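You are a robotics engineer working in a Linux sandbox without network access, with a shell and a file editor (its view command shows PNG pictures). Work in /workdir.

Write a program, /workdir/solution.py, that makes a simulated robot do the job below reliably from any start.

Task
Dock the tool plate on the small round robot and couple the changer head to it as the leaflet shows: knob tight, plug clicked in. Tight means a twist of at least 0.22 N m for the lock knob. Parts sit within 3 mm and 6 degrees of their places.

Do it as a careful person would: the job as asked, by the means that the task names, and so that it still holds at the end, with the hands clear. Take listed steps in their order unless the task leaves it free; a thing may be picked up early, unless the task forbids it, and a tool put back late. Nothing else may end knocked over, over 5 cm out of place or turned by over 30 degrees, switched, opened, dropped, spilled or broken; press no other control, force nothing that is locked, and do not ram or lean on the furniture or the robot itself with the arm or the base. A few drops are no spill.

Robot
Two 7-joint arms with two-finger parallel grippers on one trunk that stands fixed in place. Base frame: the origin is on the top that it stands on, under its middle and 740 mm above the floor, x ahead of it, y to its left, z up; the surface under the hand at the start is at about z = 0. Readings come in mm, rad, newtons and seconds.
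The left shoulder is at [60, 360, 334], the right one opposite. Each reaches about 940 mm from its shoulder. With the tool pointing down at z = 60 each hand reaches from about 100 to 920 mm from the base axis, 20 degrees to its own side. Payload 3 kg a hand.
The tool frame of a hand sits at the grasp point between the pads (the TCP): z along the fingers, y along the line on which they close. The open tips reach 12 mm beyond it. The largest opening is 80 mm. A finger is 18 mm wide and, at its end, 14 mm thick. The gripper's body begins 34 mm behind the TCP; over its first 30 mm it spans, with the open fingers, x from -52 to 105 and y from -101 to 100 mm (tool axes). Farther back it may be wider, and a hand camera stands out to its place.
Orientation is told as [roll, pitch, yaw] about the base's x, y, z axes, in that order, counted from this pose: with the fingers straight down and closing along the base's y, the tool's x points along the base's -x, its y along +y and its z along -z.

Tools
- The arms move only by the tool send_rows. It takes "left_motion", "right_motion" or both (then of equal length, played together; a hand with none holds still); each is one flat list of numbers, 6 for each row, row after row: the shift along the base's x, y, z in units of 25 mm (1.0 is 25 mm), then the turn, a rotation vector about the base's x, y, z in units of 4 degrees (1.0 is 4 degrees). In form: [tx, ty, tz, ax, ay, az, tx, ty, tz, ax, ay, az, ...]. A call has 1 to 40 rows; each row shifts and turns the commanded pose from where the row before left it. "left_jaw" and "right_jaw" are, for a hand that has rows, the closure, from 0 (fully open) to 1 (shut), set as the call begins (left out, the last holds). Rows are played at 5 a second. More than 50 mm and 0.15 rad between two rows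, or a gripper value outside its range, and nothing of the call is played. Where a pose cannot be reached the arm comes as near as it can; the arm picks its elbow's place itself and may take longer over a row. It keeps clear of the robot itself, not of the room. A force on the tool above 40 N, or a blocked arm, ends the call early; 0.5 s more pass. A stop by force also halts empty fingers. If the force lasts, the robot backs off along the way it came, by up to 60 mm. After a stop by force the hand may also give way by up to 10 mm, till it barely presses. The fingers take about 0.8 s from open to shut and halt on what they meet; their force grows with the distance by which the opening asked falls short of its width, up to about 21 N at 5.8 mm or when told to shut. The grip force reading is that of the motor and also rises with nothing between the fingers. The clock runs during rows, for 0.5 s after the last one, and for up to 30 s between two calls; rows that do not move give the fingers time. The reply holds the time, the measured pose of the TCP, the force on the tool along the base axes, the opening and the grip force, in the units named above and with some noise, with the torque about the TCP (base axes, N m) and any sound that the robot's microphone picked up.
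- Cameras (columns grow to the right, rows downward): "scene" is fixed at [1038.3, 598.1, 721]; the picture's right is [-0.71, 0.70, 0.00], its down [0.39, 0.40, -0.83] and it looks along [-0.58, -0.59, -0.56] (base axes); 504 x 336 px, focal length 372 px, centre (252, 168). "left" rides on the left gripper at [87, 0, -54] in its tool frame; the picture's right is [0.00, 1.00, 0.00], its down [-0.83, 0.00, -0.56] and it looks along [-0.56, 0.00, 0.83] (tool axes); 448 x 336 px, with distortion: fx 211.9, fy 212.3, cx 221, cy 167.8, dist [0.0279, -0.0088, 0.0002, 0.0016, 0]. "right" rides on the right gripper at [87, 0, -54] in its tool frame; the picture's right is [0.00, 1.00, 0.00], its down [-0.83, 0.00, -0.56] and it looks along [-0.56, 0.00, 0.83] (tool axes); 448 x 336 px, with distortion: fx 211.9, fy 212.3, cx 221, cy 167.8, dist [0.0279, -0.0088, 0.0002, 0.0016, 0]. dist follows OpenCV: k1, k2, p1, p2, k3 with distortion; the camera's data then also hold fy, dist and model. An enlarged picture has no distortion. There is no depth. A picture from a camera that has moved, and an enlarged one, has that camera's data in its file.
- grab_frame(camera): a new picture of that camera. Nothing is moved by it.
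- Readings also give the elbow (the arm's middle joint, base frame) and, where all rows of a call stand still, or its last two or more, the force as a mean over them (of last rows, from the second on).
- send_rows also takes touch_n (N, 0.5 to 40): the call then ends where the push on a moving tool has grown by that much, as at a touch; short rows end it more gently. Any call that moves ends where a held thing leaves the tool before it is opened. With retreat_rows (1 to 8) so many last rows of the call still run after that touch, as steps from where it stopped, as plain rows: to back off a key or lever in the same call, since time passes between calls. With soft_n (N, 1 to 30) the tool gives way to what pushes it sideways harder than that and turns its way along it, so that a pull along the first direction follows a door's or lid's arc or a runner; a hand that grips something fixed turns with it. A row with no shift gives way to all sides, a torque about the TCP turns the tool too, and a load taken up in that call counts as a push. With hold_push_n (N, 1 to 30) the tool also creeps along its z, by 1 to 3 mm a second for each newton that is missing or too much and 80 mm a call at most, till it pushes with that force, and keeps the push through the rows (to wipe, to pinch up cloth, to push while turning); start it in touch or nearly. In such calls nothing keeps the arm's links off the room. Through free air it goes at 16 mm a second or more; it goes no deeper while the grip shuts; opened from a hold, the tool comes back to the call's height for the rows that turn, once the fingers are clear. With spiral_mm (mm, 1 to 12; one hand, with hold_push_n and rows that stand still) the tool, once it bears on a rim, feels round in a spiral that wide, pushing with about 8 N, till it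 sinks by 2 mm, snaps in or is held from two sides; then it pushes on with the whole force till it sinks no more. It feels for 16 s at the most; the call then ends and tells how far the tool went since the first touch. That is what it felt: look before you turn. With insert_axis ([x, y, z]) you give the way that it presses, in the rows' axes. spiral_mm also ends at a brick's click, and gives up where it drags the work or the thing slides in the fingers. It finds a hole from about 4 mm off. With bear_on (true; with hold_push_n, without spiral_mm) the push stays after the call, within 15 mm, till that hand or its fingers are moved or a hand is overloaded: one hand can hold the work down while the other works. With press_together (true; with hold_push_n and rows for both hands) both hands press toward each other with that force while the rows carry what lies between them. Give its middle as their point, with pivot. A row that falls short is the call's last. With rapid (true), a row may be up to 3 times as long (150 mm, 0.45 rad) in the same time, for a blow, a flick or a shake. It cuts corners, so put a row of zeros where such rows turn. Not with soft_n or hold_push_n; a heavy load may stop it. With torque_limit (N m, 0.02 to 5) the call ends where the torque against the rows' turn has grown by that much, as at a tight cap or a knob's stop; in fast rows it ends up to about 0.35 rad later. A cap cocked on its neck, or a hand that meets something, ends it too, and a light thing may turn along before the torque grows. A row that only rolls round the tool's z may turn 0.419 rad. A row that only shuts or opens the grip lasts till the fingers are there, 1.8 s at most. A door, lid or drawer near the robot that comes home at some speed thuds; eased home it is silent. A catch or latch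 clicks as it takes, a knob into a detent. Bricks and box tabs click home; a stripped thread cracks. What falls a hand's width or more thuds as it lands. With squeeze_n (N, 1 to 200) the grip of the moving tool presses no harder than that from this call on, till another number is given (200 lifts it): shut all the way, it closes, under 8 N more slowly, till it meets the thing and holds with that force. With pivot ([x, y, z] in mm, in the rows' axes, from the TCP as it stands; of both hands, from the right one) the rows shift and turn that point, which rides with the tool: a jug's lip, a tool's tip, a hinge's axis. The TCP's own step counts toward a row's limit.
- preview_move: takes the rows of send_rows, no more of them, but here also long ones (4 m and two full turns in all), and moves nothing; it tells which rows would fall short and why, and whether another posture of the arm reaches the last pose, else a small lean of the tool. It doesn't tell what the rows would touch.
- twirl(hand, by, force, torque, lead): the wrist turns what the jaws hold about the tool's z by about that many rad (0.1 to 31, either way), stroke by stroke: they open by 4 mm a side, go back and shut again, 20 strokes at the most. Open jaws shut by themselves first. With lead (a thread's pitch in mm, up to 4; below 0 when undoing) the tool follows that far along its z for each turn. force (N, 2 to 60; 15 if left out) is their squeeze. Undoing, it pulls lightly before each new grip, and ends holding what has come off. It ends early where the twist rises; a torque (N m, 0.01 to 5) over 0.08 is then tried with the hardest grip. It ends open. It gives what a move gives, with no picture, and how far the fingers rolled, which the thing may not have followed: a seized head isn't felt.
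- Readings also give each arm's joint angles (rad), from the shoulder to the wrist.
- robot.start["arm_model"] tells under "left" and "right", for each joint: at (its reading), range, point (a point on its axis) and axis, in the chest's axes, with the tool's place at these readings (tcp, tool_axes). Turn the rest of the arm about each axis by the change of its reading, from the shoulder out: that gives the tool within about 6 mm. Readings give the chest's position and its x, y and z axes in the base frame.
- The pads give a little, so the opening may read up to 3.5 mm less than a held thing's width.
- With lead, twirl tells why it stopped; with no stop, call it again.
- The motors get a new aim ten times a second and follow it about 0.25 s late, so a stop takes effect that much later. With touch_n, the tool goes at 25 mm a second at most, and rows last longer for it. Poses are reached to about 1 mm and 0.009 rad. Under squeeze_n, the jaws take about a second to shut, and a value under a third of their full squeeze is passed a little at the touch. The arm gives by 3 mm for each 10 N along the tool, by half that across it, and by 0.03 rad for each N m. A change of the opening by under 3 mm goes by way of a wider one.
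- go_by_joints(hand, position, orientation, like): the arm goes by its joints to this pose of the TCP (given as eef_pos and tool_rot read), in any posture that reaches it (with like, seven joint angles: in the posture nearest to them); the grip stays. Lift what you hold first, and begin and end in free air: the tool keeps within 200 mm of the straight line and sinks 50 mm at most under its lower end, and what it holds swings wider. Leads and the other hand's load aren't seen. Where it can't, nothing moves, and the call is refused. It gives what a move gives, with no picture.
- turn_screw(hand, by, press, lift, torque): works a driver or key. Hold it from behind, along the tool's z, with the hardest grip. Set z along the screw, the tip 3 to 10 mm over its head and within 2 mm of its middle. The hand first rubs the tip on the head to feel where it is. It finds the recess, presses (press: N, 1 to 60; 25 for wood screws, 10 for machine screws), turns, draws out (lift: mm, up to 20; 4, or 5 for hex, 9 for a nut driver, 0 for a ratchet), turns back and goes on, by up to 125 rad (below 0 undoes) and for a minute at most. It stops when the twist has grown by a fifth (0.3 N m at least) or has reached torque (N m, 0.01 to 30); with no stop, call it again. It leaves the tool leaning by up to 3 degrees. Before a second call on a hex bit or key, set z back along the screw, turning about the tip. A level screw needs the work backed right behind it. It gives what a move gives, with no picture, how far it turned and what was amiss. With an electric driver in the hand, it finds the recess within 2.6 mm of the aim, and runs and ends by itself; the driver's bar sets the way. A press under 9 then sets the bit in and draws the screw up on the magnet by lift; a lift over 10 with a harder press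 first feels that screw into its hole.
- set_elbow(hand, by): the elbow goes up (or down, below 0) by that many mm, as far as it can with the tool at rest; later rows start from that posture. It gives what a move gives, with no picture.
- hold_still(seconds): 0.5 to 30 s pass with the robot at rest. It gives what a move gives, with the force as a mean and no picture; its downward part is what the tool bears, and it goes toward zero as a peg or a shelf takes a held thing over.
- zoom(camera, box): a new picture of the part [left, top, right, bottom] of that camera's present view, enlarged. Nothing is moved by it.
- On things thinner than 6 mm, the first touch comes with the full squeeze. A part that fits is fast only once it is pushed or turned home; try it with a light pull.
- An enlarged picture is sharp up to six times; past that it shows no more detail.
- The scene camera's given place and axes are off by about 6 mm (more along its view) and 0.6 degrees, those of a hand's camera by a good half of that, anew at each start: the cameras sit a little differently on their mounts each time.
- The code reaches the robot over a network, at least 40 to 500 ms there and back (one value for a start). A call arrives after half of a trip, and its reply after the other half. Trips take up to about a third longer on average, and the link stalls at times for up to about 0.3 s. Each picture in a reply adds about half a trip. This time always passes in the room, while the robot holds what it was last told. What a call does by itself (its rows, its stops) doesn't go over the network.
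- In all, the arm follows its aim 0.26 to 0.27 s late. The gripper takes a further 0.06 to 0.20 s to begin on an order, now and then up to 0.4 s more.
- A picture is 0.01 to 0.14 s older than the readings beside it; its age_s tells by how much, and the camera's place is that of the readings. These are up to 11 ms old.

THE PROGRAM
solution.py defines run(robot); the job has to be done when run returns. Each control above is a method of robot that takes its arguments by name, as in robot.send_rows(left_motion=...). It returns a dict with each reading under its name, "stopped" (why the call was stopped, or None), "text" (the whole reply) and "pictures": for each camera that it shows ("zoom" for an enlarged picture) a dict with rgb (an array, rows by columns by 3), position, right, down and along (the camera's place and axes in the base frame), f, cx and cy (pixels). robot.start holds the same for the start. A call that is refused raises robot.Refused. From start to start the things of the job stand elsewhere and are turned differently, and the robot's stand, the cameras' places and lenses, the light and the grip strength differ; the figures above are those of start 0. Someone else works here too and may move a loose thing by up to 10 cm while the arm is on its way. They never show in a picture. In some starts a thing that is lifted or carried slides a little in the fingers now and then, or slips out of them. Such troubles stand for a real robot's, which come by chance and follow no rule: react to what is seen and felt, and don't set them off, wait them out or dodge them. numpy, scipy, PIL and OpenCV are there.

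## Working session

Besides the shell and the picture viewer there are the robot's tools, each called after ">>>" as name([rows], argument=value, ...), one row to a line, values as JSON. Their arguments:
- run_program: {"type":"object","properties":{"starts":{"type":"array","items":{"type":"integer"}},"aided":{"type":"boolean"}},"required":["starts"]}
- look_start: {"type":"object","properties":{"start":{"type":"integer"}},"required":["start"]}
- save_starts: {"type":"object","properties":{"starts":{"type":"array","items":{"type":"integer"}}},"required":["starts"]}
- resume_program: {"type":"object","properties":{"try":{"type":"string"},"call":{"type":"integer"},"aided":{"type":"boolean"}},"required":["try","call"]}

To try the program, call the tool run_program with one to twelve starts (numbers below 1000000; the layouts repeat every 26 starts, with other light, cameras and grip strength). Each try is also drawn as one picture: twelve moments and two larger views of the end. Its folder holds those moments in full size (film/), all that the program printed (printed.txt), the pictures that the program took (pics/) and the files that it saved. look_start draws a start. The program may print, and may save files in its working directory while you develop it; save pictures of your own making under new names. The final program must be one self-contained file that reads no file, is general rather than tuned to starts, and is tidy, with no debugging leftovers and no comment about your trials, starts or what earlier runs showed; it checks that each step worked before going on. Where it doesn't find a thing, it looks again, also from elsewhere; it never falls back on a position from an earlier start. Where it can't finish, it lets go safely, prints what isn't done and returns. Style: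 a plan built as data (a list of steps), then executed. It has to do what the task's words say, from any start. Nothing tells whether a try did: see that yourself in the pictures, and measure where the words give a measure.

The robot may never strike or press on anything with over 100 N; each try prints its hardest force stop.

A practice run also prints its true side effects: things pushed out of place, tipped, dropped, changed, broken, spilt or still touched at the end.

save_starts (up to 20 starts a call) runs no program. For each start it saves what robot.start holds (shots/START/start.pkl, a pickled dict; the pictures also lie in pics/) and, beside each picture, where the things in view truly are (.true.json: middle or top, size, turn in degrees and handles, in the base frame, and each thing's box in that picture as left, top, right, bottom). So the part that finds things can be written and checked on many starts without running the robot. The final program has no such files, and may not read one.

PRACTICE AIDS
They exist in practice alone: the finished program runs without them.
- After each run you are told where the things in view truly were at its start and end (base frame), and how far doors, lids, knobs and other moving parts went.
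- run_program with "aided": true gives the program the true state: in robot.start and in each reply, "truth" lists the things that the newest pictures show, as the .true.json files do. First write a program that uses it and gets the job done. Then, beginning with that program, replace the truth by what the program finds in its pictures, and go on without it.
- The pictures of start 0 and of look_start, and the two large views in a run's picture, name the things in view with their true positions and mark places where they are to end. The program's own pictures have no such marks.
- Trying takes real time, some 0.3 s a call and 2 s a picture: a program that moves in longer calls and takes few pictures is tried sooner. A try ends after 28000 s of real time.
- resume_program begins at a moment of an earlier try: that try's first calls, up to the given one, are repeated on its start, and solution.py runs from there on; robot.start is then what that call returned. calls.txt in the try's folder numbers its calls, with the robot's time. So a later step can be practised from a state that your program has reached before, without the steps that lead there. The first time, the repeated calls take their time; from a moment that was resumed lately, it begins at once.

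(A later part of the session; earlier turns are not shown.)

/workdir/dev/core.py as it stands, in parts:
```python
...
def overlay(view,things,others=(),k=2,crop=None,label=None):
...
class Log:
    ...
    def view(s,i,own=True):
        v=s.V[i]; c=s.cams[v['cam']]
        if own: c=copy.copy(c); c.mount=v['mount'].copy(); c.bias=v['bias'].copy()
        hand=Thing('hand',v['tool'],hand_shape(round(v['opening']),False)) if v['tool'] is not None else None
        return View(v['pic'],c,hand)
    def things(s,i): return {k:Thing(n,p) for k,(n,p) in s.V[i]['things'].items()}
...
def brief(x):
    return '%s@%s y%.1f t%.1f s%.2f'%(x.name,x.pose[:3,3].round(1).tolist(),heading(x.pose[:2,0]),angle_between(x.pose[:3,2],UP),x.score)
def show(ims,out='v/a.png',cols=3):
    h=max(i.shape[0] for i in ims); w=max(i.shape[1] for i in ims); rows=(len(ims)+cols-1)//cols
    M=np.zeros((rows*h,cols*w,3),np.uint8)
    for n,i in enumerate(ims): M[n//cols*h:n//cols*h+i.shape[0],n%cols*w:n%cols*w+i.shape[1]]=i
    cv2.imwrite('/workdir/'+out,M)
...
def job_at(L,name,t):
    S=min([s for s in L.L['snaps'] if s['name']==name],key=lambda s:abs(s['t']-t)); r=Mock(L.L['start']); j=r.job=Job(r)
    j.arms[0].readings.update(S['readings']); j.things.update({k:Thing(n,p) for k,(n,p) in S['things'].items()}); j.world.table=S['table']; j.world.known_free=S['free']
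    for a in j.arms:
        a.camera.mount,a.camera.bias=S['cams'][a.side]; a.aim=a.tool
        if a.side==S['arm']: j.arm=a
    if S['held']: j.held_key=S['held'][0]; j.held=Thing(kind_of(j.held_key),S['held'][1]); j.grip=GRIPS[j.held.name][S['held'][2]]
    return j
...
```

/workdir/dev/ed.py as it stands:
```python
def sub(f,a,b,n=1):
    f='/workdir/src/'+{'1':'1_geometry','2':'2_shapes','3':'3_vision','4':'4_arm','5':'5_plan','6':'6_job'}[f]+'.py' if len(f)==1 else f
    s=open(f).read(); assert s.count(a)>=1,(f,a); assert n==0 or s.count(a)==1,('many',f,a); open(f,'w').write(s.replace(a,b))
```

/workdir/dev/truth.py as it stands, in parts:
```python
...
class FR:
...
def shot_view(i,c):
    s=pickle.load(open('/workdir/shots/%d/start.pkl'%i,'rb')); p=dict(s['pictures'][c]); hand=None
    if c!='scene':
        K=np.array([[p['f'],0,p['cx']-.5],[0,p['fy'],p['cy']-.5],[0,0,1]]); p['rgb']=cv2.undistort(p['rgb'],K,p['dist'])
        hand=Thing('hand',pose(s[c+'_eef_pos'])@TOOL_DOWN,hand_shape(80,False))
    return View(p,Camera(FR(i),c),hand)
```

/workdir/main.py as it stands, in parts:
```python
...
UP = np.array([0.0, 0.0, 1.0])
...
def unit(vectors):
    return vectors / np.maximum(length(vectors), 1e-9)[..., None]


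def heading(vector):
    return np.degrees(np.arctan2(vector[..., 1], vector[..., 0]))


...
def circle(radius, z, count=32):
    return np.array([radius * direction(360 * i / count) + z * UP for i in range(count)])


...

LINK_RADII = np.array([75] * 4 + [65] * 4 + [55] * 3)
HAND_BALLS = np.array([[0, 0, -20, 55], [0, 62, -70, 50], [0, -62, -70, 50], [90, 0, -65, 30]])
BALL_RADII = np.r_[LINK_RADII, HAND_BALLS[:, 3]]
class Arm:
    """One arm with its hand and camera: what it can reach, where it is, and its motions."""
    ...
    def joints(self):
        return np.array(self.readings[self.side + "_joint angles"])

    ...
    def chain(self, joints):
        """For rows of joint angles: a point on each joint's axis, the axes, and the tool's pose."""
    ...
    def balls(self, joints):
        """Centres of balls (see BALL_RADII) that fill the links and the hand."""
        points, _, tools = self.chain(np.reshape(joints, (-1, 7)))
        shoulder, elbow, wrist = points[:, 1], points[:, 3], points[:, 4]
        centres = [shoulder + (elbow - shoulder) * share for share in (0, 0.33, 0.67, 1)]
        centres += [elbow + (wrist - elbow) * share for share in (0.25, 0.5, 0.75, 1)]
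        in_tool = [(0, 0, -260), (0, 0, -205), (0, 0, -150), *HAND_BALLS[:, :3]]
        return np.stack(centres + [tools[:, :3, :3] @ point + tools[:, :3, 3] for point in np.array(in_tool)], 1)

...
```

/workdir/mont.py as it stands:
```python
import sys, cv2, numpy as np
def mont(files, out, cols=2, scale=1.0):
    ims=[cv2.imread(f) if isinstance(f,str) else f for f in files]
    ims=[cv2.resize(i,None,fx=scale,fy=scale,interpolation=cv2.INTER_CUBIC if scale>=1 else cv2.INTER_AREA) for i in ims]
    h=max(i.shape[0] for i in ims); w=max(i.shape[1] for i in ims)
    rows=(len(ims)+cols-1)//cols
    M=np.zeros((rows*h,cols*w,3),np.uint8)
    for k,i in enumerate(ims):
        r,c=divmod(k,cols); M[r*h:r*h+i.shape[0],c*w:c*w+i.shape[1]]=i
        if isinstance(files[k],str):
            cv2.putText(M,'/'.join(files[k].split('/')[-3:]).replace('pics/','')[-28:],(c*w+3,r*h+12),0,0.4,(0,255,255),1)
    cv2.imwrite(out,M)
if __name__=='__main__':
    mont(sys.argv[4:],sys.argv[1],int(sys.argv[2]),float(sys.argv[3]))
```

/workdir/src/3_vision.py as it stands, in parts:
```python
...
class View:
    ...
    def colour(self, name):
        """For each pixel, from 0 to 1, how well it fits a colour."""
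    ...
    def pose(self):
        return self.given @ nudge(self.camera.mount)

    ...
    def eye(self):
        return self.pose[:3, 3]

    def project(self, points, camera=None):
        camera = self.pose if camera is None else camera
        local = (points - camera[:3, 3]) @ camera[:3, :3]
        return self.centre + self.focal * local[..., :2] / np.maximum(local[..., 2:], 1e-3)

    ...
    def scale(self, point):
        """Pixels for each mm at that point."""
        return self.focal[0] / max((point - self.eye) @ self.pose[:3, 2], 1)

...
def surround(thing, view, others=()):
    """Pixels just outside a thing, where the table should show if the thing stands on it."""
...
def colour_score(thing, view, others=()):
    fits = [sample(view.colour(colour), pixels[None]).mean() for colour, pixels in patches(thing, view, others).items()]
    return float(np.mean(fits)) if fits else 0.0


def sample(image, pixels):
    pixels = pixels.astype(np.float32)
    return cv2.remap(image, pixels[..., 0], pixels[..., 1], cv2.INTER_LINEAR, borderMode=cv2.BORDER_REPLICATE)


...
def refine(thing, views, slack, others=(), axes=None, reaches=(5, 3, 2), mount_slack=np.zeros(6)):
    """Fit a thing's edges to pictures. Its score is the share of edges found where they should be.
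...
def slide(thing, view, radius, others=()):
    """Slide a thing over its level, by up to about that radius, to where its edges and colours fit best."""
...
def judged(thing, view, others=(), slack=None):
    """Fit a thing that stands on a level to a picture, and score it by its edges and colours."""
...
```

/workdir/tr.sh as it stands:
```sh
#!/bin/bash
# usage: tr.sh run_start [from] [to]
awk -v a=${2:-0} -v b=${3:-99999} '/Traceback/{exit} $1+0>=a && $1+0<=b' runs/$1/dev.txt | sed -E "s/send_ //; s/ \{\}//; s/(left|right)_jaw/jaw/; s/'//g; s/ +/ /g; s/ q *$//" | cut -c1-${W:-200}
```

View /workdir/v/a.png

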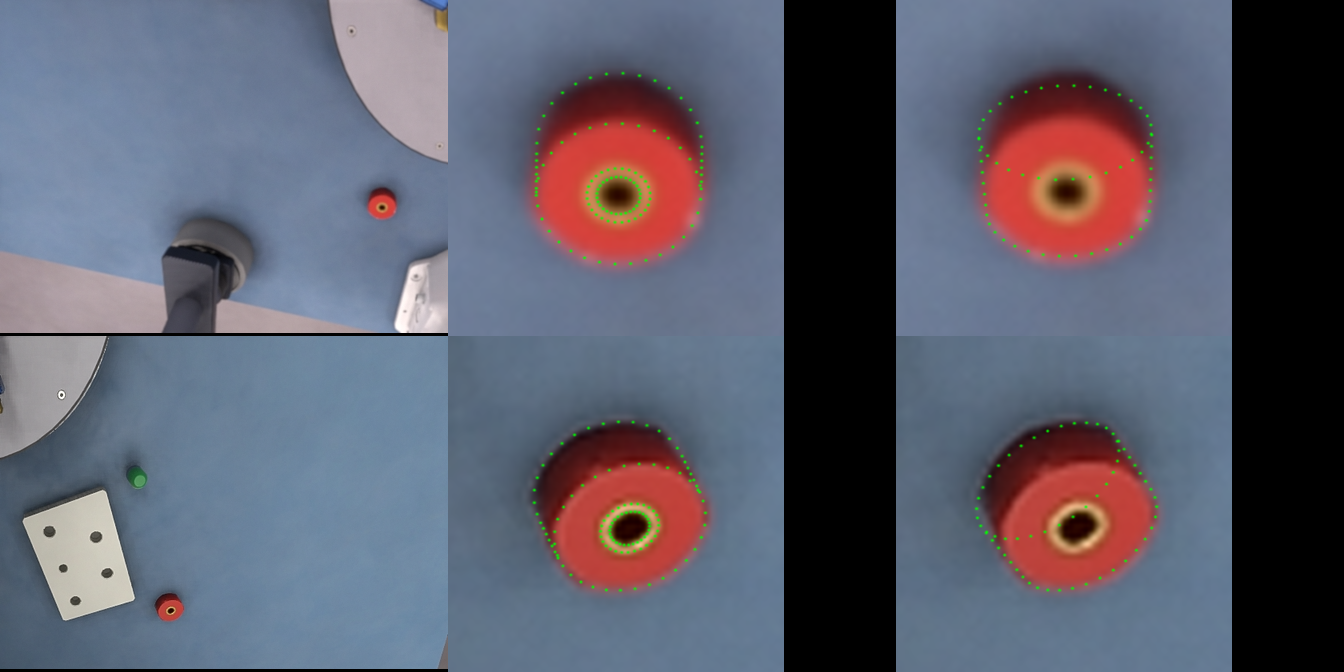

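```bash
cd /workdir && cat > dev/a3.py <<'E'
exec(open('/workdir/dev/core.py').read())
L=Log('012_start6')
for n,h,k,r in L.L['moves']:
    if r['stopped'] and 'forearm' in r['stopped']:
        print(r['time_s'],h,r[h+'_eef_pos'],r[h+'_elbow'],r[h+'_joint angles'],r['left_eef_pos'],r['left_elbow'], r['text'][-300:])
        j=job_at(L,'recover',r['time_s']); a=j.arms[1]; print(a.balls(a.joints)[0].round()); print(j.things['leaflet'].pose[:3,3],heading(j.things['leaflet'].pose[:2,0]))
        print(j.world.table.round().tolist())
E
python3 dev/a3.py; ls runs/012_start6 runs/012_start6/film | head -40
```

```text
246.4 right [462.1, -359.3, 331.4] [1.8, -440.2, 645.1] [0.536, -0.503, -0.492, 2.517, -0.264, 1.093, 0.599] [435.5, 294.3, 330.9] [-24.1, 364.1, 649.6] up to 50 N
chest position: [0.0, 0.0, 334.0]
chest axes: [[1.0, 0.0, 0.0], [0.0, 1.0, 0.0], [0.0, 0.0, 1.0]]
hardest press of base, trunk or arm so far: 31 N
stops so far: 1
stopped in row 14 (right hand): the arm was blocked (forearm on something outside); the commanded pose is now the measured one
[[  60. -360.  334.]
 [  41. -386.  437.]
 [  22. -413.  543.]
 [   4. -439.  646.]
 [  97. -423.  619.]
 [ 190. -408.  593.]
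 [ 283. -393.  566.]
 [ 377. -377.  539.]
 [ 463. -358.  592.]
 [ 462. -358.  537.]
 [ 462. -358.  482.]
 [ 462. -359.  352.]
 [ 485. -301.  402.]
 [ 439. -416.  402.]
 [ 379. -325.  397.]]
[ 767.86159892 -358.94716952    0.        ] 170.81133305266715
[[1039.0, -509.0], [1038.0, -204.0], [1035.0, 370.0], [1034.0, 388.0], [1034.0, 393.0], [1033.0, 398.0], [1024.0, 399.0], [987.0, 400.0], [760.0, 402.0], [659.0, 404.0], [549.0, 404.0], [491.0, 405.0], [-236.0, 395.0], [-239.0, 390.0], [-198.0, -373.0], [-191.0, -401.0], [-40.0, -529.0], [-5.0, -534.0], [3.0, -535.0], [27.0, -535.0], [80.0, -536.0], [978.0, -535.0], [1015.0, -533.0], [1027.0, -531.0], [1036.0, -522.0]]
339.3 right [399.1, -273.9, 368.9] [-39.4, -442.0, 631.8] [0.506, -0.651, -0.272, 2.562, -0.045, 1.243, 1.316] [435.4, 294.4, 330.9] [-23.7, 365.6, 650.2] up to 40 N
chest position: [0.0, 0.0, 334.0]
chest axes: [[1.0, 0.0, 0.0], [0.0, 1.0, 0.0], [0.0, 0.0, 1.0]]
hardest press of base, trunk or arm so far: 38 N
stops so far: 2
stopped in row 11 (right hand): the arm was blocked (forearm on something outside); the commanded pose is now the measured one
[[  60. -360.  334.]
 [  27. -387.  433.]
 [  -8. -415.  535.]
 [ -41. -442.  634.]
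 [  51. -412.  619.]
 [ 143. -382.  605.]
 [ 236. -352.  591.]
 [ 328. -322.  577.]
 [ 416. -301.  627.]
 [ 412. -296.  573.]
 [ 409. -290.  518.]
 [ 401. -276.  389.]
 [ 456. -248.  439.]
 [ 351. -314.  438.]
 [ 356. -205.  445.]]
[ 767.86159892 -358.94716952    0.        ] 170.81133305266715
[[1039.0, -509.0], [1038.0, -204.0], [1035.0, 370.0], [1034.0, 388.0], [1034.0, 393.0], [1033.0, 398.0], [1024.0, 399.0], [987.0, 400.0], [760.0, 402.0], [659.0, 404.0], [549.0, 404.0], [491.0, 405.0], [-236.0, 395.0], [-239.0, 390.0], [-198.0, -373.0], [-191.0, -401.0], [-40.0, -529.0], [-5.0, -534.0], [3.0, -535.0], [27.0, -535.0], [80.0, -536.0], [978.0, -535.0], [1015.0, -533.0], [1027.0, -531.0], [1036.0, -522.0]]
runs/012_start6:
calls.txt
dev.txt
film
film.png
log.pkl
pics
printed.txt
solution.py

runs/012_start6/film:
00_0s.png
01_23s.png
02_58s.png
03_76s.png
04_109s.png
05_136s.png
06_152s.png
07_179s.png
08_212s.png
09_253s.png
10_282s.png
11_344s.png
```

View /workdir/shots/6/pics/000_scene.png

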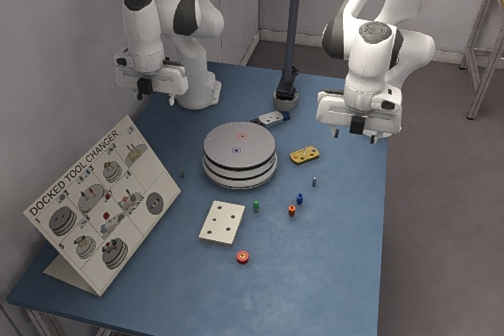

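```bash
cd /workdir && cat > dev/a4.py <<'E'
exec(open('/workdir/dev/core.py').read())
def follow(arm,q,goals,w,k,q0):
    for G in goals:
        for it in range(4):
            P,A,T=arm.chain(q[None]); P,A,T=P[0],A[0],T[0]
            e=np.r_[(G[:3,3]-T[:3,3])/1000,Rotation.from_matrix(G[:3,:3]@T[:3,:3].T).as_rotvec()]
            J=np.c_[np.cross(A,T[:3,3]-P)/1000,A].T
            Jp=(w[:,None]*J.T)@np.linalg.inv((J*w)@J.T+1e-5*np.eye(6))
            q=q+Jp@e+(np.eye(7)-Jp@J)@(k*(q0-q))
    return q
def swivel(arm,q):
    P,A,T=arm.chain(q[None]); P=P[0]
    n=unit(np.cross(UP,P[4]-P[1])); return (P[3]-P[1])@n
data=[]
for s in (3,6,7,9,12):
    L=Log('012_start%d'%s); j=job_at(L,'prepare',0); last={a.side:a.joints for a in j.arms}; tool={a.side:a.tool for a in j.arms}
    for n,h,k,r in L.L['moves']:
        a=j.arms[h=='right']; q=np.array(r[h+'_joint angles'])
        if n=='send_rows' and not r['stopped']:
            rows=np.reshape(k[h+'_motion'],(-1,6))
            if np.abs(q-last[h]).max()>0.3:
                T=a.chain(last[h][None])[2][0]; G=[]
                for x in rows:
                    T=T.copy(); T[:3,3]+=25*x[:3]; T[:3,:3]=Rotation.from_rotvec(4*x[3:],degrees=True).as_matrix()@T[:3,:3]; G.append(T)
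                data.append((a,last[h],G,q,s))
        last[h]=q
print(len(data))
for d in data[:60]:
    a,q0,G,q,s=d
    p=follow(a,q0,G,np.ones(7),0,q0)
    print(s,a.side[0],len(G),'sw %4.0f -> %4.0f  pred %4.0f'%(swivel(a,q0),swivel(a,q),swivel(a,p)),q.round(1),p.round(1))
pickle.dump([(d[0].side,)+d[1:] for d in data],open('dev/sw.pkl','wb'))
E
python3 dev/a4.py
```

```text
171
3 r 10 sw   -1 ->   24  pred   23 [ 0.  -0.4  0.2  2.3  0.1  1.2  1.4] [ 0.  -0.4  0.2  2.3  0.1  1.2  1.4]
3 r 8 sw   24 ->  -20  pred  -21 [ 0.2  0.6  0.3  1.1 -0.2  1.5  0.9] [ 0.2  0.6  0.3  1.1 -0.2  1.5  0.9]
3 l 14 sw    1 ->   25  pred   24 [ 0.3 -0.5 -0.1  2.6 -0.1  1.1 -1.5] [ 0.3 -0.5 -0.1  2.6 -0.1  1.1 -1.5]
3 r 15 sw  -20 ->   -9  pred  -10 [ 0.1  0.1  0.6  1.9  0.1  1.  -1. ] [ 0.   0.1  0.6  1.9  0.1  1.  -1. ]
3 r 15 sw   -9 ->   88  pred   90 [ 0.4 -0.6  0.4  2.4  0.2  1.3 -2.8] [ 0.4 -0.6  0.5  2.4  0.2  1.3 -2.8]
3 r 5 sw   88 ->   -1  pred   -0 [ 0.2  0.   0.4  2.1 -0.   1.1 -3.1] [ 0.2  0.   0.4  2.1  0.   1.1 -3.1]
3 r 4 sw   -1 ->   -7  pred   -7 [ 0.2  0.1  0.4  2.4 -0.   0.7 -3. ] [ 0.2  0.1  0.4  2.4 -0.   0.7 -3. ]
3 r 13 sw   -7 ->   -7  pred   -7 [ 0.3  0.1  0.3  2.2 -0.1  0.9 -1.3] [ 0.3  0.1  0.3  2.2 -0.1  0.9 -1.3]
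3 r 12 sw   -7 ->  -14  pred  -14 [ 0.4  0.3  0.2  2.1 -0.1  0.9  0.2] [ 0.4  0.3  0.2  2.1 -0.1  0.9  0.2]
3 r 13 sw  -14 ->   -1  pred   -1 [ 0.5  0.   0.1  2.3 -0.   0.8  1.7] [ 0.5  0.   0.1  2.3 -0.   0.8  1.7]
3 r 8 sw   -1 ->  -42  pred  -44 [ 0.1 -0.5 -0.2  2.6 -0.1  1.1  1.7] [ 0.1 -0.5 -0.2  2.6 -0.1  1.1  1.7]
3 l 7 sw   25 ->    0  pred    0 [ 0.6  0.   0.1  2.1  0.3  0.8 -1.1] [ 0.6  0.   0.1  2.1  0.3  0.8 -1.1]
3 l 16 sw    0 ->   22  pred   20 [ 0.5  0.3  0.3  2.1 -0.1  0.8 -2.7] [ 0.6  0.3  0.2  2.1 -0.1  0.8 -2.7]
3 l 13 sw   22 ->    4  pred    5 [ 0.8  0.4  0.   1.8 -0.1  1.  -1.1] [ 0.8  0.4  0.1  1.8 -0.1  1.  -1.1]
3 l 19 sw    4 ->  -27  pred  -28 [ 1.   0.5 -0.3  1.8  0.3  0.9  1. ] [ 1.   0.5 -0.3  1.8  0.3  0.9  1. ]
3 l 6 sw  -27 ->  -34  pred  -31 [ 1.2  0.3 -0.5  1.9  0.2  0.9  1.8] [ 1.2  0.3 -0.4  1.9  0.2  1.   1.8]
3 l 7 sw  -34 ->  -34  pred  -38 [ 0.6  0.8 -0.3  1.7  0.3  0.8  0.5] [ 0.6  0.7 -0.3  1.7  0.3  0.8  0.5]
3 l 19 sw  -37 ->    7  pred    7 [ 0.7  0.5  0.1  1.8 -0.1  0.8 -0.8] [ 0.7  0.5  0.1  1.8 -0.   0.8 -0.8]
3 l 9 sw    8 ->   18  pred   16 [ 0.5 -0.5 -0.1  2.6 -0.   1.1 -1.5] [ 0.4 -0.5 -0.1  2.6 -0.   1.1 -1.5]
3 r 11 sw  -42 ->    5  pred    7 [ 0.3  0.8 -0.   1.5  0.   0.8  1.5] [ 0.3  0.8 -0.1  1.5  0.1  0.8  1.5]
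3 r 29 sw    6 ->  -13  pred  -14 [ 0.3  0.1  0.3  2.4 -0.1  0.6 -0.6] [ 0.3  0.1  0.3  2.4 -0.1  0.6 -0.6]
3 r 10 sw   -9 ->  -19  pred  -16 [ 0.1 -0.6 -0.1  2.3 -0.   1.4 -1.5] [ 0.1 -0.6 -0.1  2.3 -0.   1.4 -1.5]
3 l 6 sw   18 ->   -6  pred   -8 [ 0.5  0.3 -0.1  2.4  0.1  0.4 -2. ] [ 0.5  0.3 -0.1  2.4  0.1  0.4 -2. ]
3 l 11 sw   -5 ->    8  pred    9 [ 0.7  0.4  0.1  1.9 -0.   0.8 -2. ] [ 0.7  0.4  0.1  1.9 -0.1  0.8 -2. ]
3 l 8 sw    9 ->   11  pred   15 [ 0.4 -0.5 -0.1  2.6 -0.   1.1 -1.5] [ 0.4 -0.5 -0.1  2.6 -0.   1.1 -1.5]
3 r 13 sw  -19 ->   -5  pred   -4 [ 0.3  0.9  0.   1.4 -0.   0.9 -1.2] [ 0.3  0.9  0.   1.4 -0.   0.9 -1.2]
3 r 12 sw   -6 ->   -7  pred   -8 [ 0.4  0.2  0.2  2.3 -0.   0.7 -1.3] [ 0.4  0.2  0.2  2.3 -0.   0.7 -1.3]
3 r 9 sw   -6 ->  -22  pred  -20 [ 0.1 -0.6 -0.1  2.3 -0.   1.4 -1.5] [ 0.1 -0.6 -0.1  2.3 -0.   1.4 -1.5]
3 l 11 sw   11 ->   -1  pred   -3 [ 0.4  1.1 -0.   1.   0.   1.1 -1.4] [ 0.4  1.1 -0.   1.   0.   1.  -1.4]
3 l 17 sw   -0 ->    8  pred   12 [ 0.7  0.4  0.1  1.9 -0.   0.8 -1.2] [ 0.7  0.4  0.1  1.9 -0.1  0.8 -1.2]
3 l 10 sw    9 ->   19  pred   16 [ 0.8  0.3  0.2  2.5 -0.2  0.3 -1. ] [ 0.9  0.3  0.2  2.5 -0.2  0.3 -1. ]
3 l 23 sw   15 ->   -1  pred    1 [ 0.8  0.3 -0.   1.9  0.   0.9  0.8] [ 0.8  0.3  0.   1.9 -0.   0.9  0.8]
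3 l 8 sw   -0 ->   39  pred   38 [ 0.6 -0.5 -0.2  2.6 -0.1  1.1  0.1] [ 0.6 -0.5 -0.2  2.6 -0.1  1.1  0.1]
3 r 11 sw  -22 ->   -1  pred    2 [ 0.2  0.6  0.   1.9 -0.   0.6 -1.8] [ 0.3  0.6 -0.   1.9  0.   0.6 -1.9]
3 r 13 sw   -2 ->   -2  pred   -2 [ 0.5  0.1  0.1  2.3 -0.   0.8 -0.7] [ 0.5  0.1  0.1  2.3 -0.   0.8 -0.7]
3 r 9 sw   -5 ->   -6  pred   -1 [ 0.  -0.6 -0.   2.3 -0.   1.4 -1.6] [ 0.  -0.6 -0.   2.3 -0.   1.4 -1.6]
3 l 8 sw   39 ->  -21  pred  -24 [ 0.6  0.6 -0.2  2.   0.1  0.6  0.6] [ 0.6  0.6 -0.2  2.   0.2  0.6  0.5]
3 l 19 sw  -20 ->    8  pred   10 [ 0.7  0.2  0.1  2.1 -0.   0.8 -0.7] [ 0.7  0.2  0.2  2.1 -0.1  0.8 -0.7]
6 l 8 sw   -1 ->    5  pred    5 [ 0.4  0.1  0.4  2.  -0.1  0.9  0.5] [ 0.4  0.1  0.4  2.  -0.1  0.9  0.5]
6 l 8 sw    5 ->   -2  pred   -3 [ 0.2 -0.5  0.   2.6  0.   1.1 -0. ] [ 0.2 -0.5  0.   2.6  0.   1.1 -0. ]
6 r 10 sw    4 ->    4  pred    3 [-0.2 -0.6  0.   2.5  0.2  1.4  1. ] [-0.2 -0.6  0.   2.5  0.2  1.4  1. ]
6 r 38 sw    4 ->  -52  pred  -53 [ 1.1 -0.6 -0.2  2.5  0.   1.3 -2.3] [ 1.1 -0.6 -0.2  2.5  0.   1.4 -2.3]
6 r 13 sw  -52 ->   -2  pred   -3 [ 0.8 -0.2 -0.   2.3  0.2  1.  -0.8] [ 0.8 -0.2 -0.   2.3  0.2  1.  -0.9]
6 r 9 sw  -14 ->   -7  pred   -8 [ 0.9 -0.1 -0.2  2.6 -0.   0.6 -1.9] [ 1.  -0.1 -0.2  2.6 -0.   0.6 -1.9]
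6 r 6 sw   -7 ->   -4  pred   -5 [ 0.9 -0.2 -0.1  2.5 -0.1  0.8 -1.1] [ 0.9 -0.2 -0.1  2.5 -0.1  0.8 -1.1]
6 r 12 sw   -4 ->    2  pred    2 [ 0.7  0.1 -0.1  2.4  0.   0.8  0.2] [ 0.8  0.1 -0.1  2.4  0.   0.8  0.2]
6 r 13 sw    2 ->   -4  pred   -1 [ 0.7 -0.2 -0.1  2.6 -0.   0.8  1.8] [ 0.7 -0.2 -0.   2.6 -0.   0.8  1.8]
6 r 8 sw   -4 ->  -76  pred  -78 [ 0.3 -0.6 -0.4  2.6 -0.2  1.1  1.8] [ 0.3 -0.6 -0.4  2.6 -0.2  1.1  1.8]
6 l 14 sw   -2 ->   -6  pred   -5 [ 0.7 -0.2  0.1  2.4  0.3  0.8 -1. ] [ 0.7 -0.2  0.1  2.4  0.3  0.8 -1. ]
6 l 16 sw   -6 ->   13  pred   13 [ 0.6  0.3  0.2  2.2 -0.1  0.7  1.3] [ 0.6  0.3  0.2  2.1 -0.1  0.7  1.3]
6 l 13 sw   13 ->   26  pred   26 [ 0.5  0.3  0.4  2.  -0.2  1.  -0.1] [ 0.5  0.3  0.4  2.  -0.1  1.  -0.1]
6 l 19 sw   26 ->   27  pred   26 [ 0.3  0.1  0.7  2.4 -0.2  0.6 -2.4] [ 0.3  0.1  0.7  2.4 -0.2  0.6 -2.5]
6 l 6 sw   27 ->   25  pred   25 [ 0.1  0.1  0.8  2.2 -0.1  0.9 -3.3] [ 0.1  0.1  0.8  2.2 -0.1  0.9 -3.3]
6 l 7 sw   25 ->   37  pred   42 [ 0.   0.4  0.4  2.3 -0.3  0.5 -3. ] [-0.   0.4  0.4  2.3 -0.3  0.5 -3. ]
6 l 20 sw   40 ->   32  pred   31 [ 0.5  0.4  0.3  2.1 -0.2  0.7 -0.6] [ 0.5  0.4  0.3  2.1 -0.2  0.7 -0.6]
6 l 9 sw   27 ->   21  pred   20 [ 0.2  0.5  0.2  2.1 -0.2  0.5 -1.1] [ 0.2  0.5  0.2  2.1 -0.1  0.5 -1.1]
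6 l 13 sw   22 ->   31  pred   31 [ 0.5  0.3  0.4  2.3 -0.2  0.6 -0.7] [ 0.5  0.3  0.4  2.3 -0.2  0.6 -0.7]
6 l 14 sw   27 ->   -2  pred   -3 [ 0.3 -0.   0.5  2.9  0.   0.2  0.2] [ 0.3 -0.   0.5  2.9  0.   0.2  0.2]
6 l 10 sw    3 ->   10  pred   10 [ 0.5  0.2  0.1  2.9 -0.5  0.1  0.6] [ 0.5  0.2  0.1  2.9 -0.5  0.1  0.6]
6 l 3 sw    9 ->   -3  pred   -3 [ 0.3 -0.   0.5  2.9  0.1  0.2  0.2] [ 0.2 -0.   0.6  2.9  0.   0.2  0.2]
```

```bash
cd /workdir && cat runs/012_start10/printed.txt; W=210 ./tr.sh 012_start10 0 400 | grep -n -E "spot|orange|look_again|TROUBLE" | cut -c1-420 | head -24; cat runs/012_start11/printed.txt; W=400 ./tr.sh 012_start11 | grep -E "spot|look_again|TROUBLE|cpu [0-9][0-9]" | head -24
```

```text
orange post: the orange post is not where it was
orange post: the orange post is not where it was
orange post: the orange post is not where it was
orange post: the orange post is not where it was
orange post: the orange post is not where it was
orange post: the orange post is not where it was
orange post: the orange post is not where it was
real 561 s cpu 101 s from 17:34:38
50: 84.4 spot 
51: 84.4 => spot holder@[869.9, -60.3, 0.0] y-0.0 t0.0 s0.89; plate@[345.7, 42.1, 0.0] y-42.2 t0.0 s0.87; head@[487.5, -262.2, 0.0] y-2.6 t0.0 s0.79; knob@[705.1, 124.3, 0.0] y0.0 t0.0 s0.54; plug@[818.5, 109.3, -
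59: 110.3 look_again blue post
61: 110.3 => look_again blue post@[808.5, -158.4, 0.0] y0.0 t0.0 s0.89 cpu 0.2
64: 114.5 look_again blue post
66: 114.5 => look_again blue post@[808.4, -157.8, 0.0] y0.0 t0.0 s0.80 cpu 0.1
94: 139.0 carry_out orange post
95: 139.0 fetch orange post
96: 139.0 find orange post
98: 146.4 pick orange post right c40 [757.0, -24.0, 51.0, 30.0, 5.0] w7 dTrue
99: 146.4 look_again orange post
101: 146.4 => look_again orange post@[756.6, -23.7, 0.0] y0.0 t0.0 s0.82 cpu 0.2
104: 150.6 look_again orange post
107: 150.6 spot False
108: 150.6 => spot orange post MISSING cpu 0.0
109: 150.6 spot True
110: 150.6 => spot orange post MISSING cpu 0.0
111: 150.6 TROUBLE look_again the orange post is not where it was
112: 150.6 TROUBLE pick the orange post is not where it was
113: 150.6 TROUBLE fetch the orange post is not where it was
116: 154.2 fetch orange post
117: 154.2 find orange post
121: 156.6 spot False
122: 156.6 => spot orange post@[757.1, -23.6, -0.0] y0.0 t0.0 s0.90 cpu 0.4
plate: the plate is not where it was
plate: the plate is out of reach
plate: the plate is out of reach
plate: the plate is out of reach
plate: the plate is out of reach
plate: the plate is out of reach
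plate: the plate is out of reach
real 1154 s cpu 512 s from 17:35:22
 19.4 => note_leaflet leaflet@[707.8, 67.2, 0.0] y-85.7 t0.0 s247.98 cpu 20.3
 76.5 spot 
 76.5 => spot holder@[409.4, 120.1, -0.0] y89.6 t0.0 s0.93; plate@[284.8, -423.9, -0.0] y-69.5 t0.0 s0.88; head@[540.9, -365.2, 0.0] y10.0 t0.0 s0.82; knob@[266.2, -24.3, 0.0] y0.0 t0.0 s0.59; plug@[536.5, 141.5, -0.0] y0.0 t0.0 s0.85; blue post@[486.9, 11.1, -0.0] y0.0 t0.0 s0.94; orange post@[132.2, -96.2, -0.0] y0.0 t0.0 s0.84; pin@[176.1, 72.4, -0.0] y0.0 t0.0 s0.97; pin@[254.4, -226.1, -0.0] 
 76.5 => prepare cpu 47.0
 103.3 look_again blue post
 103.3 => look_again blue post@[488.8, 11.4, -0.0] y0.0 t0.0 s0.87 cpu 0.2
 107.7 look_again blue post
 107.7 => look_again blue post@[489.1, 11.4, -0.0] y0.0 t0.0 s0.76 cpu 0.1
 129.3 look_again orange post
 129.3 => look_again orange post@[132.8, -97.0, -0.0] y0.0 t0.0 s0.92 cpu 0.1
 132.9 look_again orange post
 132.9 => look_again orange post@[133.1, -96.7, -0.0] y0.0 t0.0 s0.83 cpu 0.1
 162.0 look_again plate
 162.0 spot False
 162.0 => spot plate MISSING cpu 0.5
 162.0 spot True
 162.0 => spot plate MISSING cpu 0.0
 162.0 TROUBLE look_again the plate is not where it was
 162.0 TROUBLE pick the plate is not where it was
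 162.0 TROUBLE fetch the plate is not where it was
 169.1 spot False
 169.1 => spot plate@[233.5, -380.4, -0.0] y-73.1 t0.0 s0.92 cpu 2.0
 169.1 spot True
 169.1 => spot plate@[233.5, -380.4, -0.0] y-73.1 t0.0 s0.92 cpu 0.0
```

```bash
cd /workdir && cat > dev/a5.py <<'E'
exec(open('/workdir/dev/core.py').read())
L=Log('012_start10')
ids=[i for i,v in enumerate(L.V) if v['tag'].endswith('look_again') and 'orange post' in v['things'] and v['tool'][2,3]<130 and abs(v['tool'][0,3]-757)<20][:2]
ims=[]
for i in ids:
    v=L.view(i); T=L.things(i); p=T.pop('orange post'); o=list(T.values())
    x=judged(slide(p,v,14,o),v,o); r=refine(x,[v],[1,1,0,0,0,0],o,reaches=(2,))
    print(i,brief(x),'edge',round(r.score,2),'colour',round(colour_score(x,v,o),2),'table',sample(v.colour('table'),surround(x,v,o)[None]).mean())
    ims.append(overlay(v,[x],o,k=1))
L=Log('012_start11')
ids=[i for i,v in enumerate(L.V) if 'find' in v['tag']][:2]
for i in ids: ims.append(overlay(L.view(i),[],k=1))
show(ims,cols=2)
E
python3 dev/a5.py
```

```text
25 orange post@[756.6, -23.7, 0.0] y0.0 t0.0 s0.82 edge 0.9 colour 0.89 table 0.825Traceback (most recent call last):
  File "/workdir/dev/a5.py", line 8, in <module>
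    print(i,brief(x),'edge',round(r.score,2),'colour',round(colour_score(x,v,o),2),'table',sample(v.colour('table'),surround(x,v,o)[None]).mean())
                                                                                           ~~~~~~^^^^^^^^^^^^^^^^^^^^^^^^^^^^^^^^^^^^^^^^^
  File "/workdir/src/3_vision.py", line 189, in sample
    return cv2.remap(image, pixels[..., 0], pixels[..., 1], cv2.INTER_LINEAR, borderMode=cv2.BORDER_REPLICATE)
           ~~~~~~~~~^^^^^^^^^^^^^^^^^^^^^^^^^^^^^^^^^^^^^^^^^^^^^^^^^^^^^^^^^^^^^^^^^^^^^^^^^^^^^^^^^^^^^^^^^^
cv2.error: OpenCV(4.12.0) /io/opencv/modules/imgproc/src/imgwarp.cpp:1703: error: (-215:Assertion failed) !_map1.empty() in function 'remap'
```

```bash
cd /workdir && sed -i "s/,'table',sample(v.colour('table'),surround(x,v,o)\[None\]).mean())/,len(surround(x,v,o)),len(outline(p,v,o)[0]))/" dev/a5.py && python3 dev/a5.py
```

```text
25 orange post@[756.6, -23.7, 0.0] y0.0 t0.0 s0.82 edge 0.9 colour 0.89 40 135
26 orange post@[756.6, -23.7, 0.0] y0.0 t0.0 s0.00 edge 0.0 colour 0.0 0 0
```

View /workdir/v/a.png

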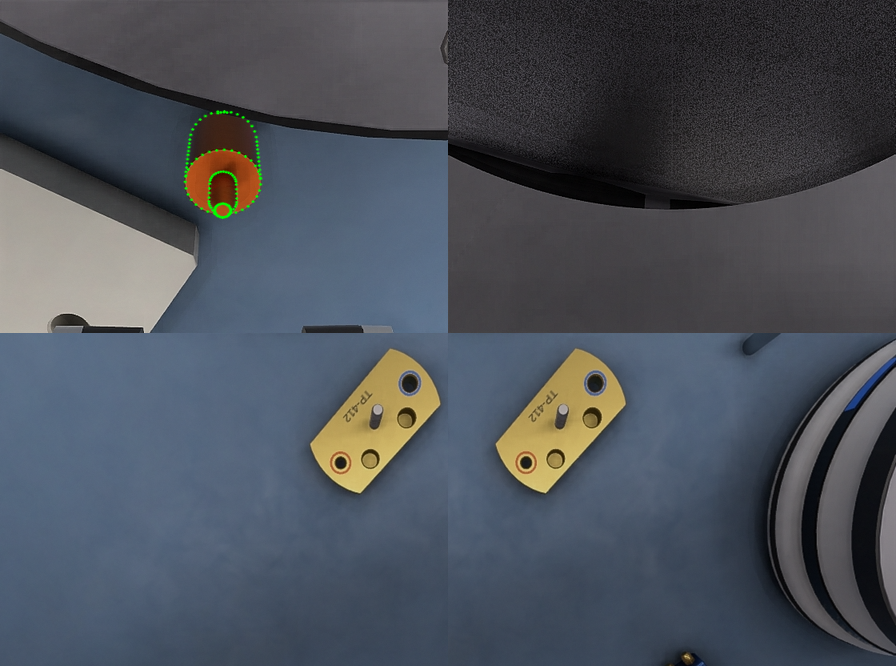

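```bash
cd /workdir && cat > dev/x1.py <<'E'
exec(open('/workdir/dev/ed.py').read())
sub('4','''LINK_RADII = np.array([75] * 4 + [65] * 4 + [55] * 3)''','''LINK_RADII = np.array([65] * 6 + [62] * 4 + [55] * 7)''')
sub('4','''        points, _, tools = self.chain(np.reshape(joints, (-1, 7)))
        shoulder, elbow, wrist = points[:, 1], points[:, 3], points[:, 4]
        centres = [shoulder + (elbow - shoulder) * share for share in (0, 0.33, 0.67, 1)]
        centres += [elbow + (wrist - elbow) * share for share in (0.25, 0.5, 0.75, 1)]
''','''        points, axes, tools = self.chain(np.reshape(joints, (-1, 7)))
        shoulder, elbow, wrist = points[:, 1], points[:, 3], points[:, 5]
        centres = [shoulder + offset * axes[:, 1] for offset in (-70, 0, 70)]
        centres += [shoulder + distance * axes[:, 2] for distance in (90, 165, 240)]
        centres += [elbow + offset * axes[:, 3] for offset in (-58, 58)]
        centres += [wrist - distance * axes[:, 4] for distance in (310, 230)]
        centres += [wrist - distance * axes[:, 4] + offset * axes[:, 5]
                    for distance, offset in ((150, 40), (80, 70), (0, 75), (0, 0))]
''')
E
python3 dev/x1.py; cat > dev/a6.py <<'E'
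exec(open('/workdir/dev/core.py').read())
ims=[]
for i in (6,0):
    r=FR(i); v=shot_view(i,'scene'); im=overlay(v,[],k=2)
    for side in ('left','right'):
        a=Arm(r,side,dict(r.start)); B=a.balls(a.joints)[0]
        if i==6: print(a.chain(a.joints[None])[0][0].round(), a.chain(a.joints[None])[1][0].round(1))
        for c,rad in zip(B,BALL_RADII):
            u=v.project(c)*2; cv2.circle(im,(int(u[0]),int(u[1])),int(2*rad*v.scale(c)),(0,0,255),1)
    ims.append(im[:400])
show(ims,cols=1)
E
python3 dev/a6.py | head -16
```

```text
[[ 60. 360. 334.]
 [ 60. 360. 334.]
 [ 43. 362. 650.]
 [124. 349. 654.]
 [499. 289. 553.]
 [499. 289. 553.]
 [586. 275. 446.]] [[ 0.   0.  -1. ]
 [ 0.1  1.   0. ]
 [ 0.1 -0.  -1. ]
 [ 0.2  1.   0. ]
 [-0.9  0.1  0.5]
 [ 0.2  1.   0. ]
 [-0.  -0.   1. ]]
[[  60. -360.  334.]
 [  60. -360.  334.]
 [   2. -365.  645.]
```

View /workdir/v/a.png

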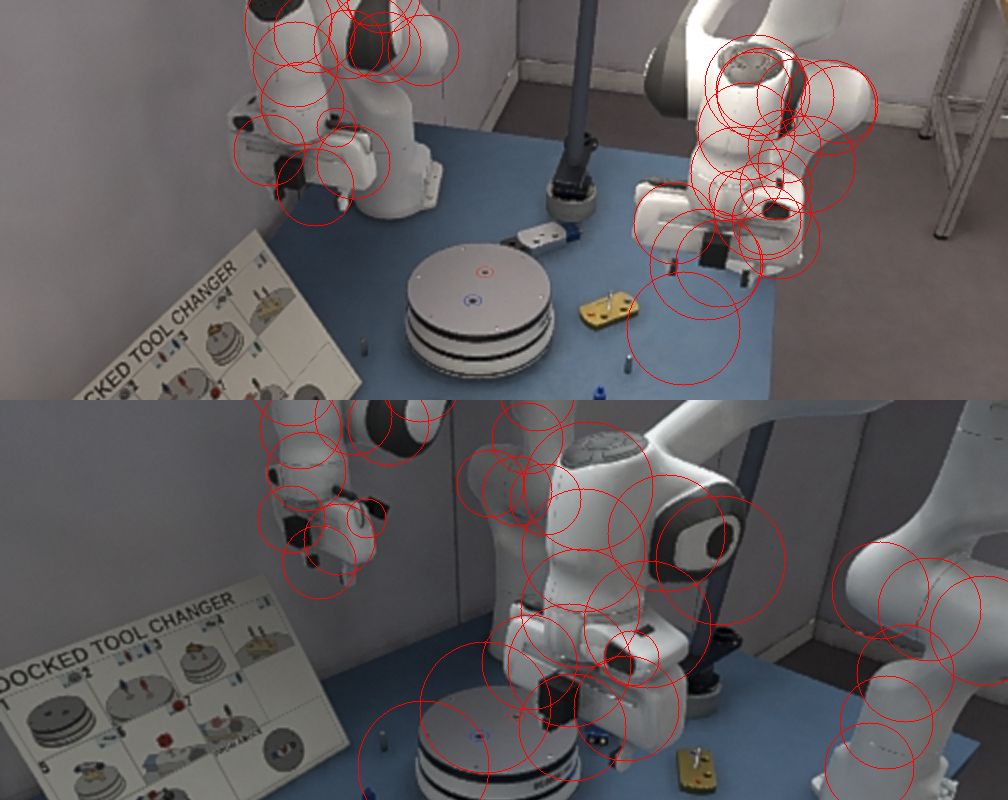

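```bash
cd /workdir && cat > dev/x1.py <<'E'
exec(open('/workdir/dev/ed.py').read())
sub('4','shoulder + distance * axes[:, 2]','shoulder - distance * axes[:, 2]')
sub('4','[wrist - distance * axes[:, 4] for','[wrist + distance * axes[:, 4] for')
sub('4','wrist - distance * axes[:, 4] + offset * axes[:, 5]','wrist + distance * axes[:, 4] - offset * axes[:, 5]')
E
python3 dev/x1.py; ls runs/012_start6/film/; python3 - <<'E'
import glob,json
from PIL import Image
for f in sorted(glob.glob('/workdir/shots/*/pics/000_scene.json'),key=lambda f:int(f.split('/')[3])):
    d=json.load(open(f)); print(f.split('/')[3],[round(x) for x in d['position']],round(d['along'][2],2),end=' | ')
E
sed -i 's/for i in (6,0)/for i in (6,0,3,9)/; s/ims.append(im\[:400\])/ims.append(im[:340,100:])/; s/if i==6: print.*/pass/; s/cols=1/cols=2/' dev/a6.py; python3 dev/a6.py
```

```text
00_0s.png
01_23s.png
02_58s.png
03_76s.png
04_109s.png
05_136s.png
06_152s.png
07_179s.png
08_212s.png
09_253s.png
10_282s.png
11_344s.png
0 [1038, 598, 721] -0.56 | 1 [-120, 248, 918] -0.77 | 2 [242, 913, 762] -0.59 | 3 [1146, 211, 895] -0.77 | 4 [228, 636, 733] -0.6 | 5 [1133, 217, 881] -0.76 | 6 [1531, 245, 1074] -0.67 | 7 [-598, 80, 681] -0.56 | 8 [-70, 245, 827] -0.76 | 9 [-34, 156, 1057] -0.91 | 10 [1440, 254, 658] -0.51 | 11 [106, -858, 741] -0.65 | 12 [1144, 244, 993] -0.8 | 13 [1096, 296, 915] -0.77 | 14 [213, 683, 838] -0.76 | 15 [1231, 347, 1163] -0.79 | 16 [1093, 493, 777] -0.62 | 17 [1157, 437, 730] -0.61 | 18 [-101, 226, 929] -0.82 | 19 [-126, 206, 955] -0.83 | 
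```

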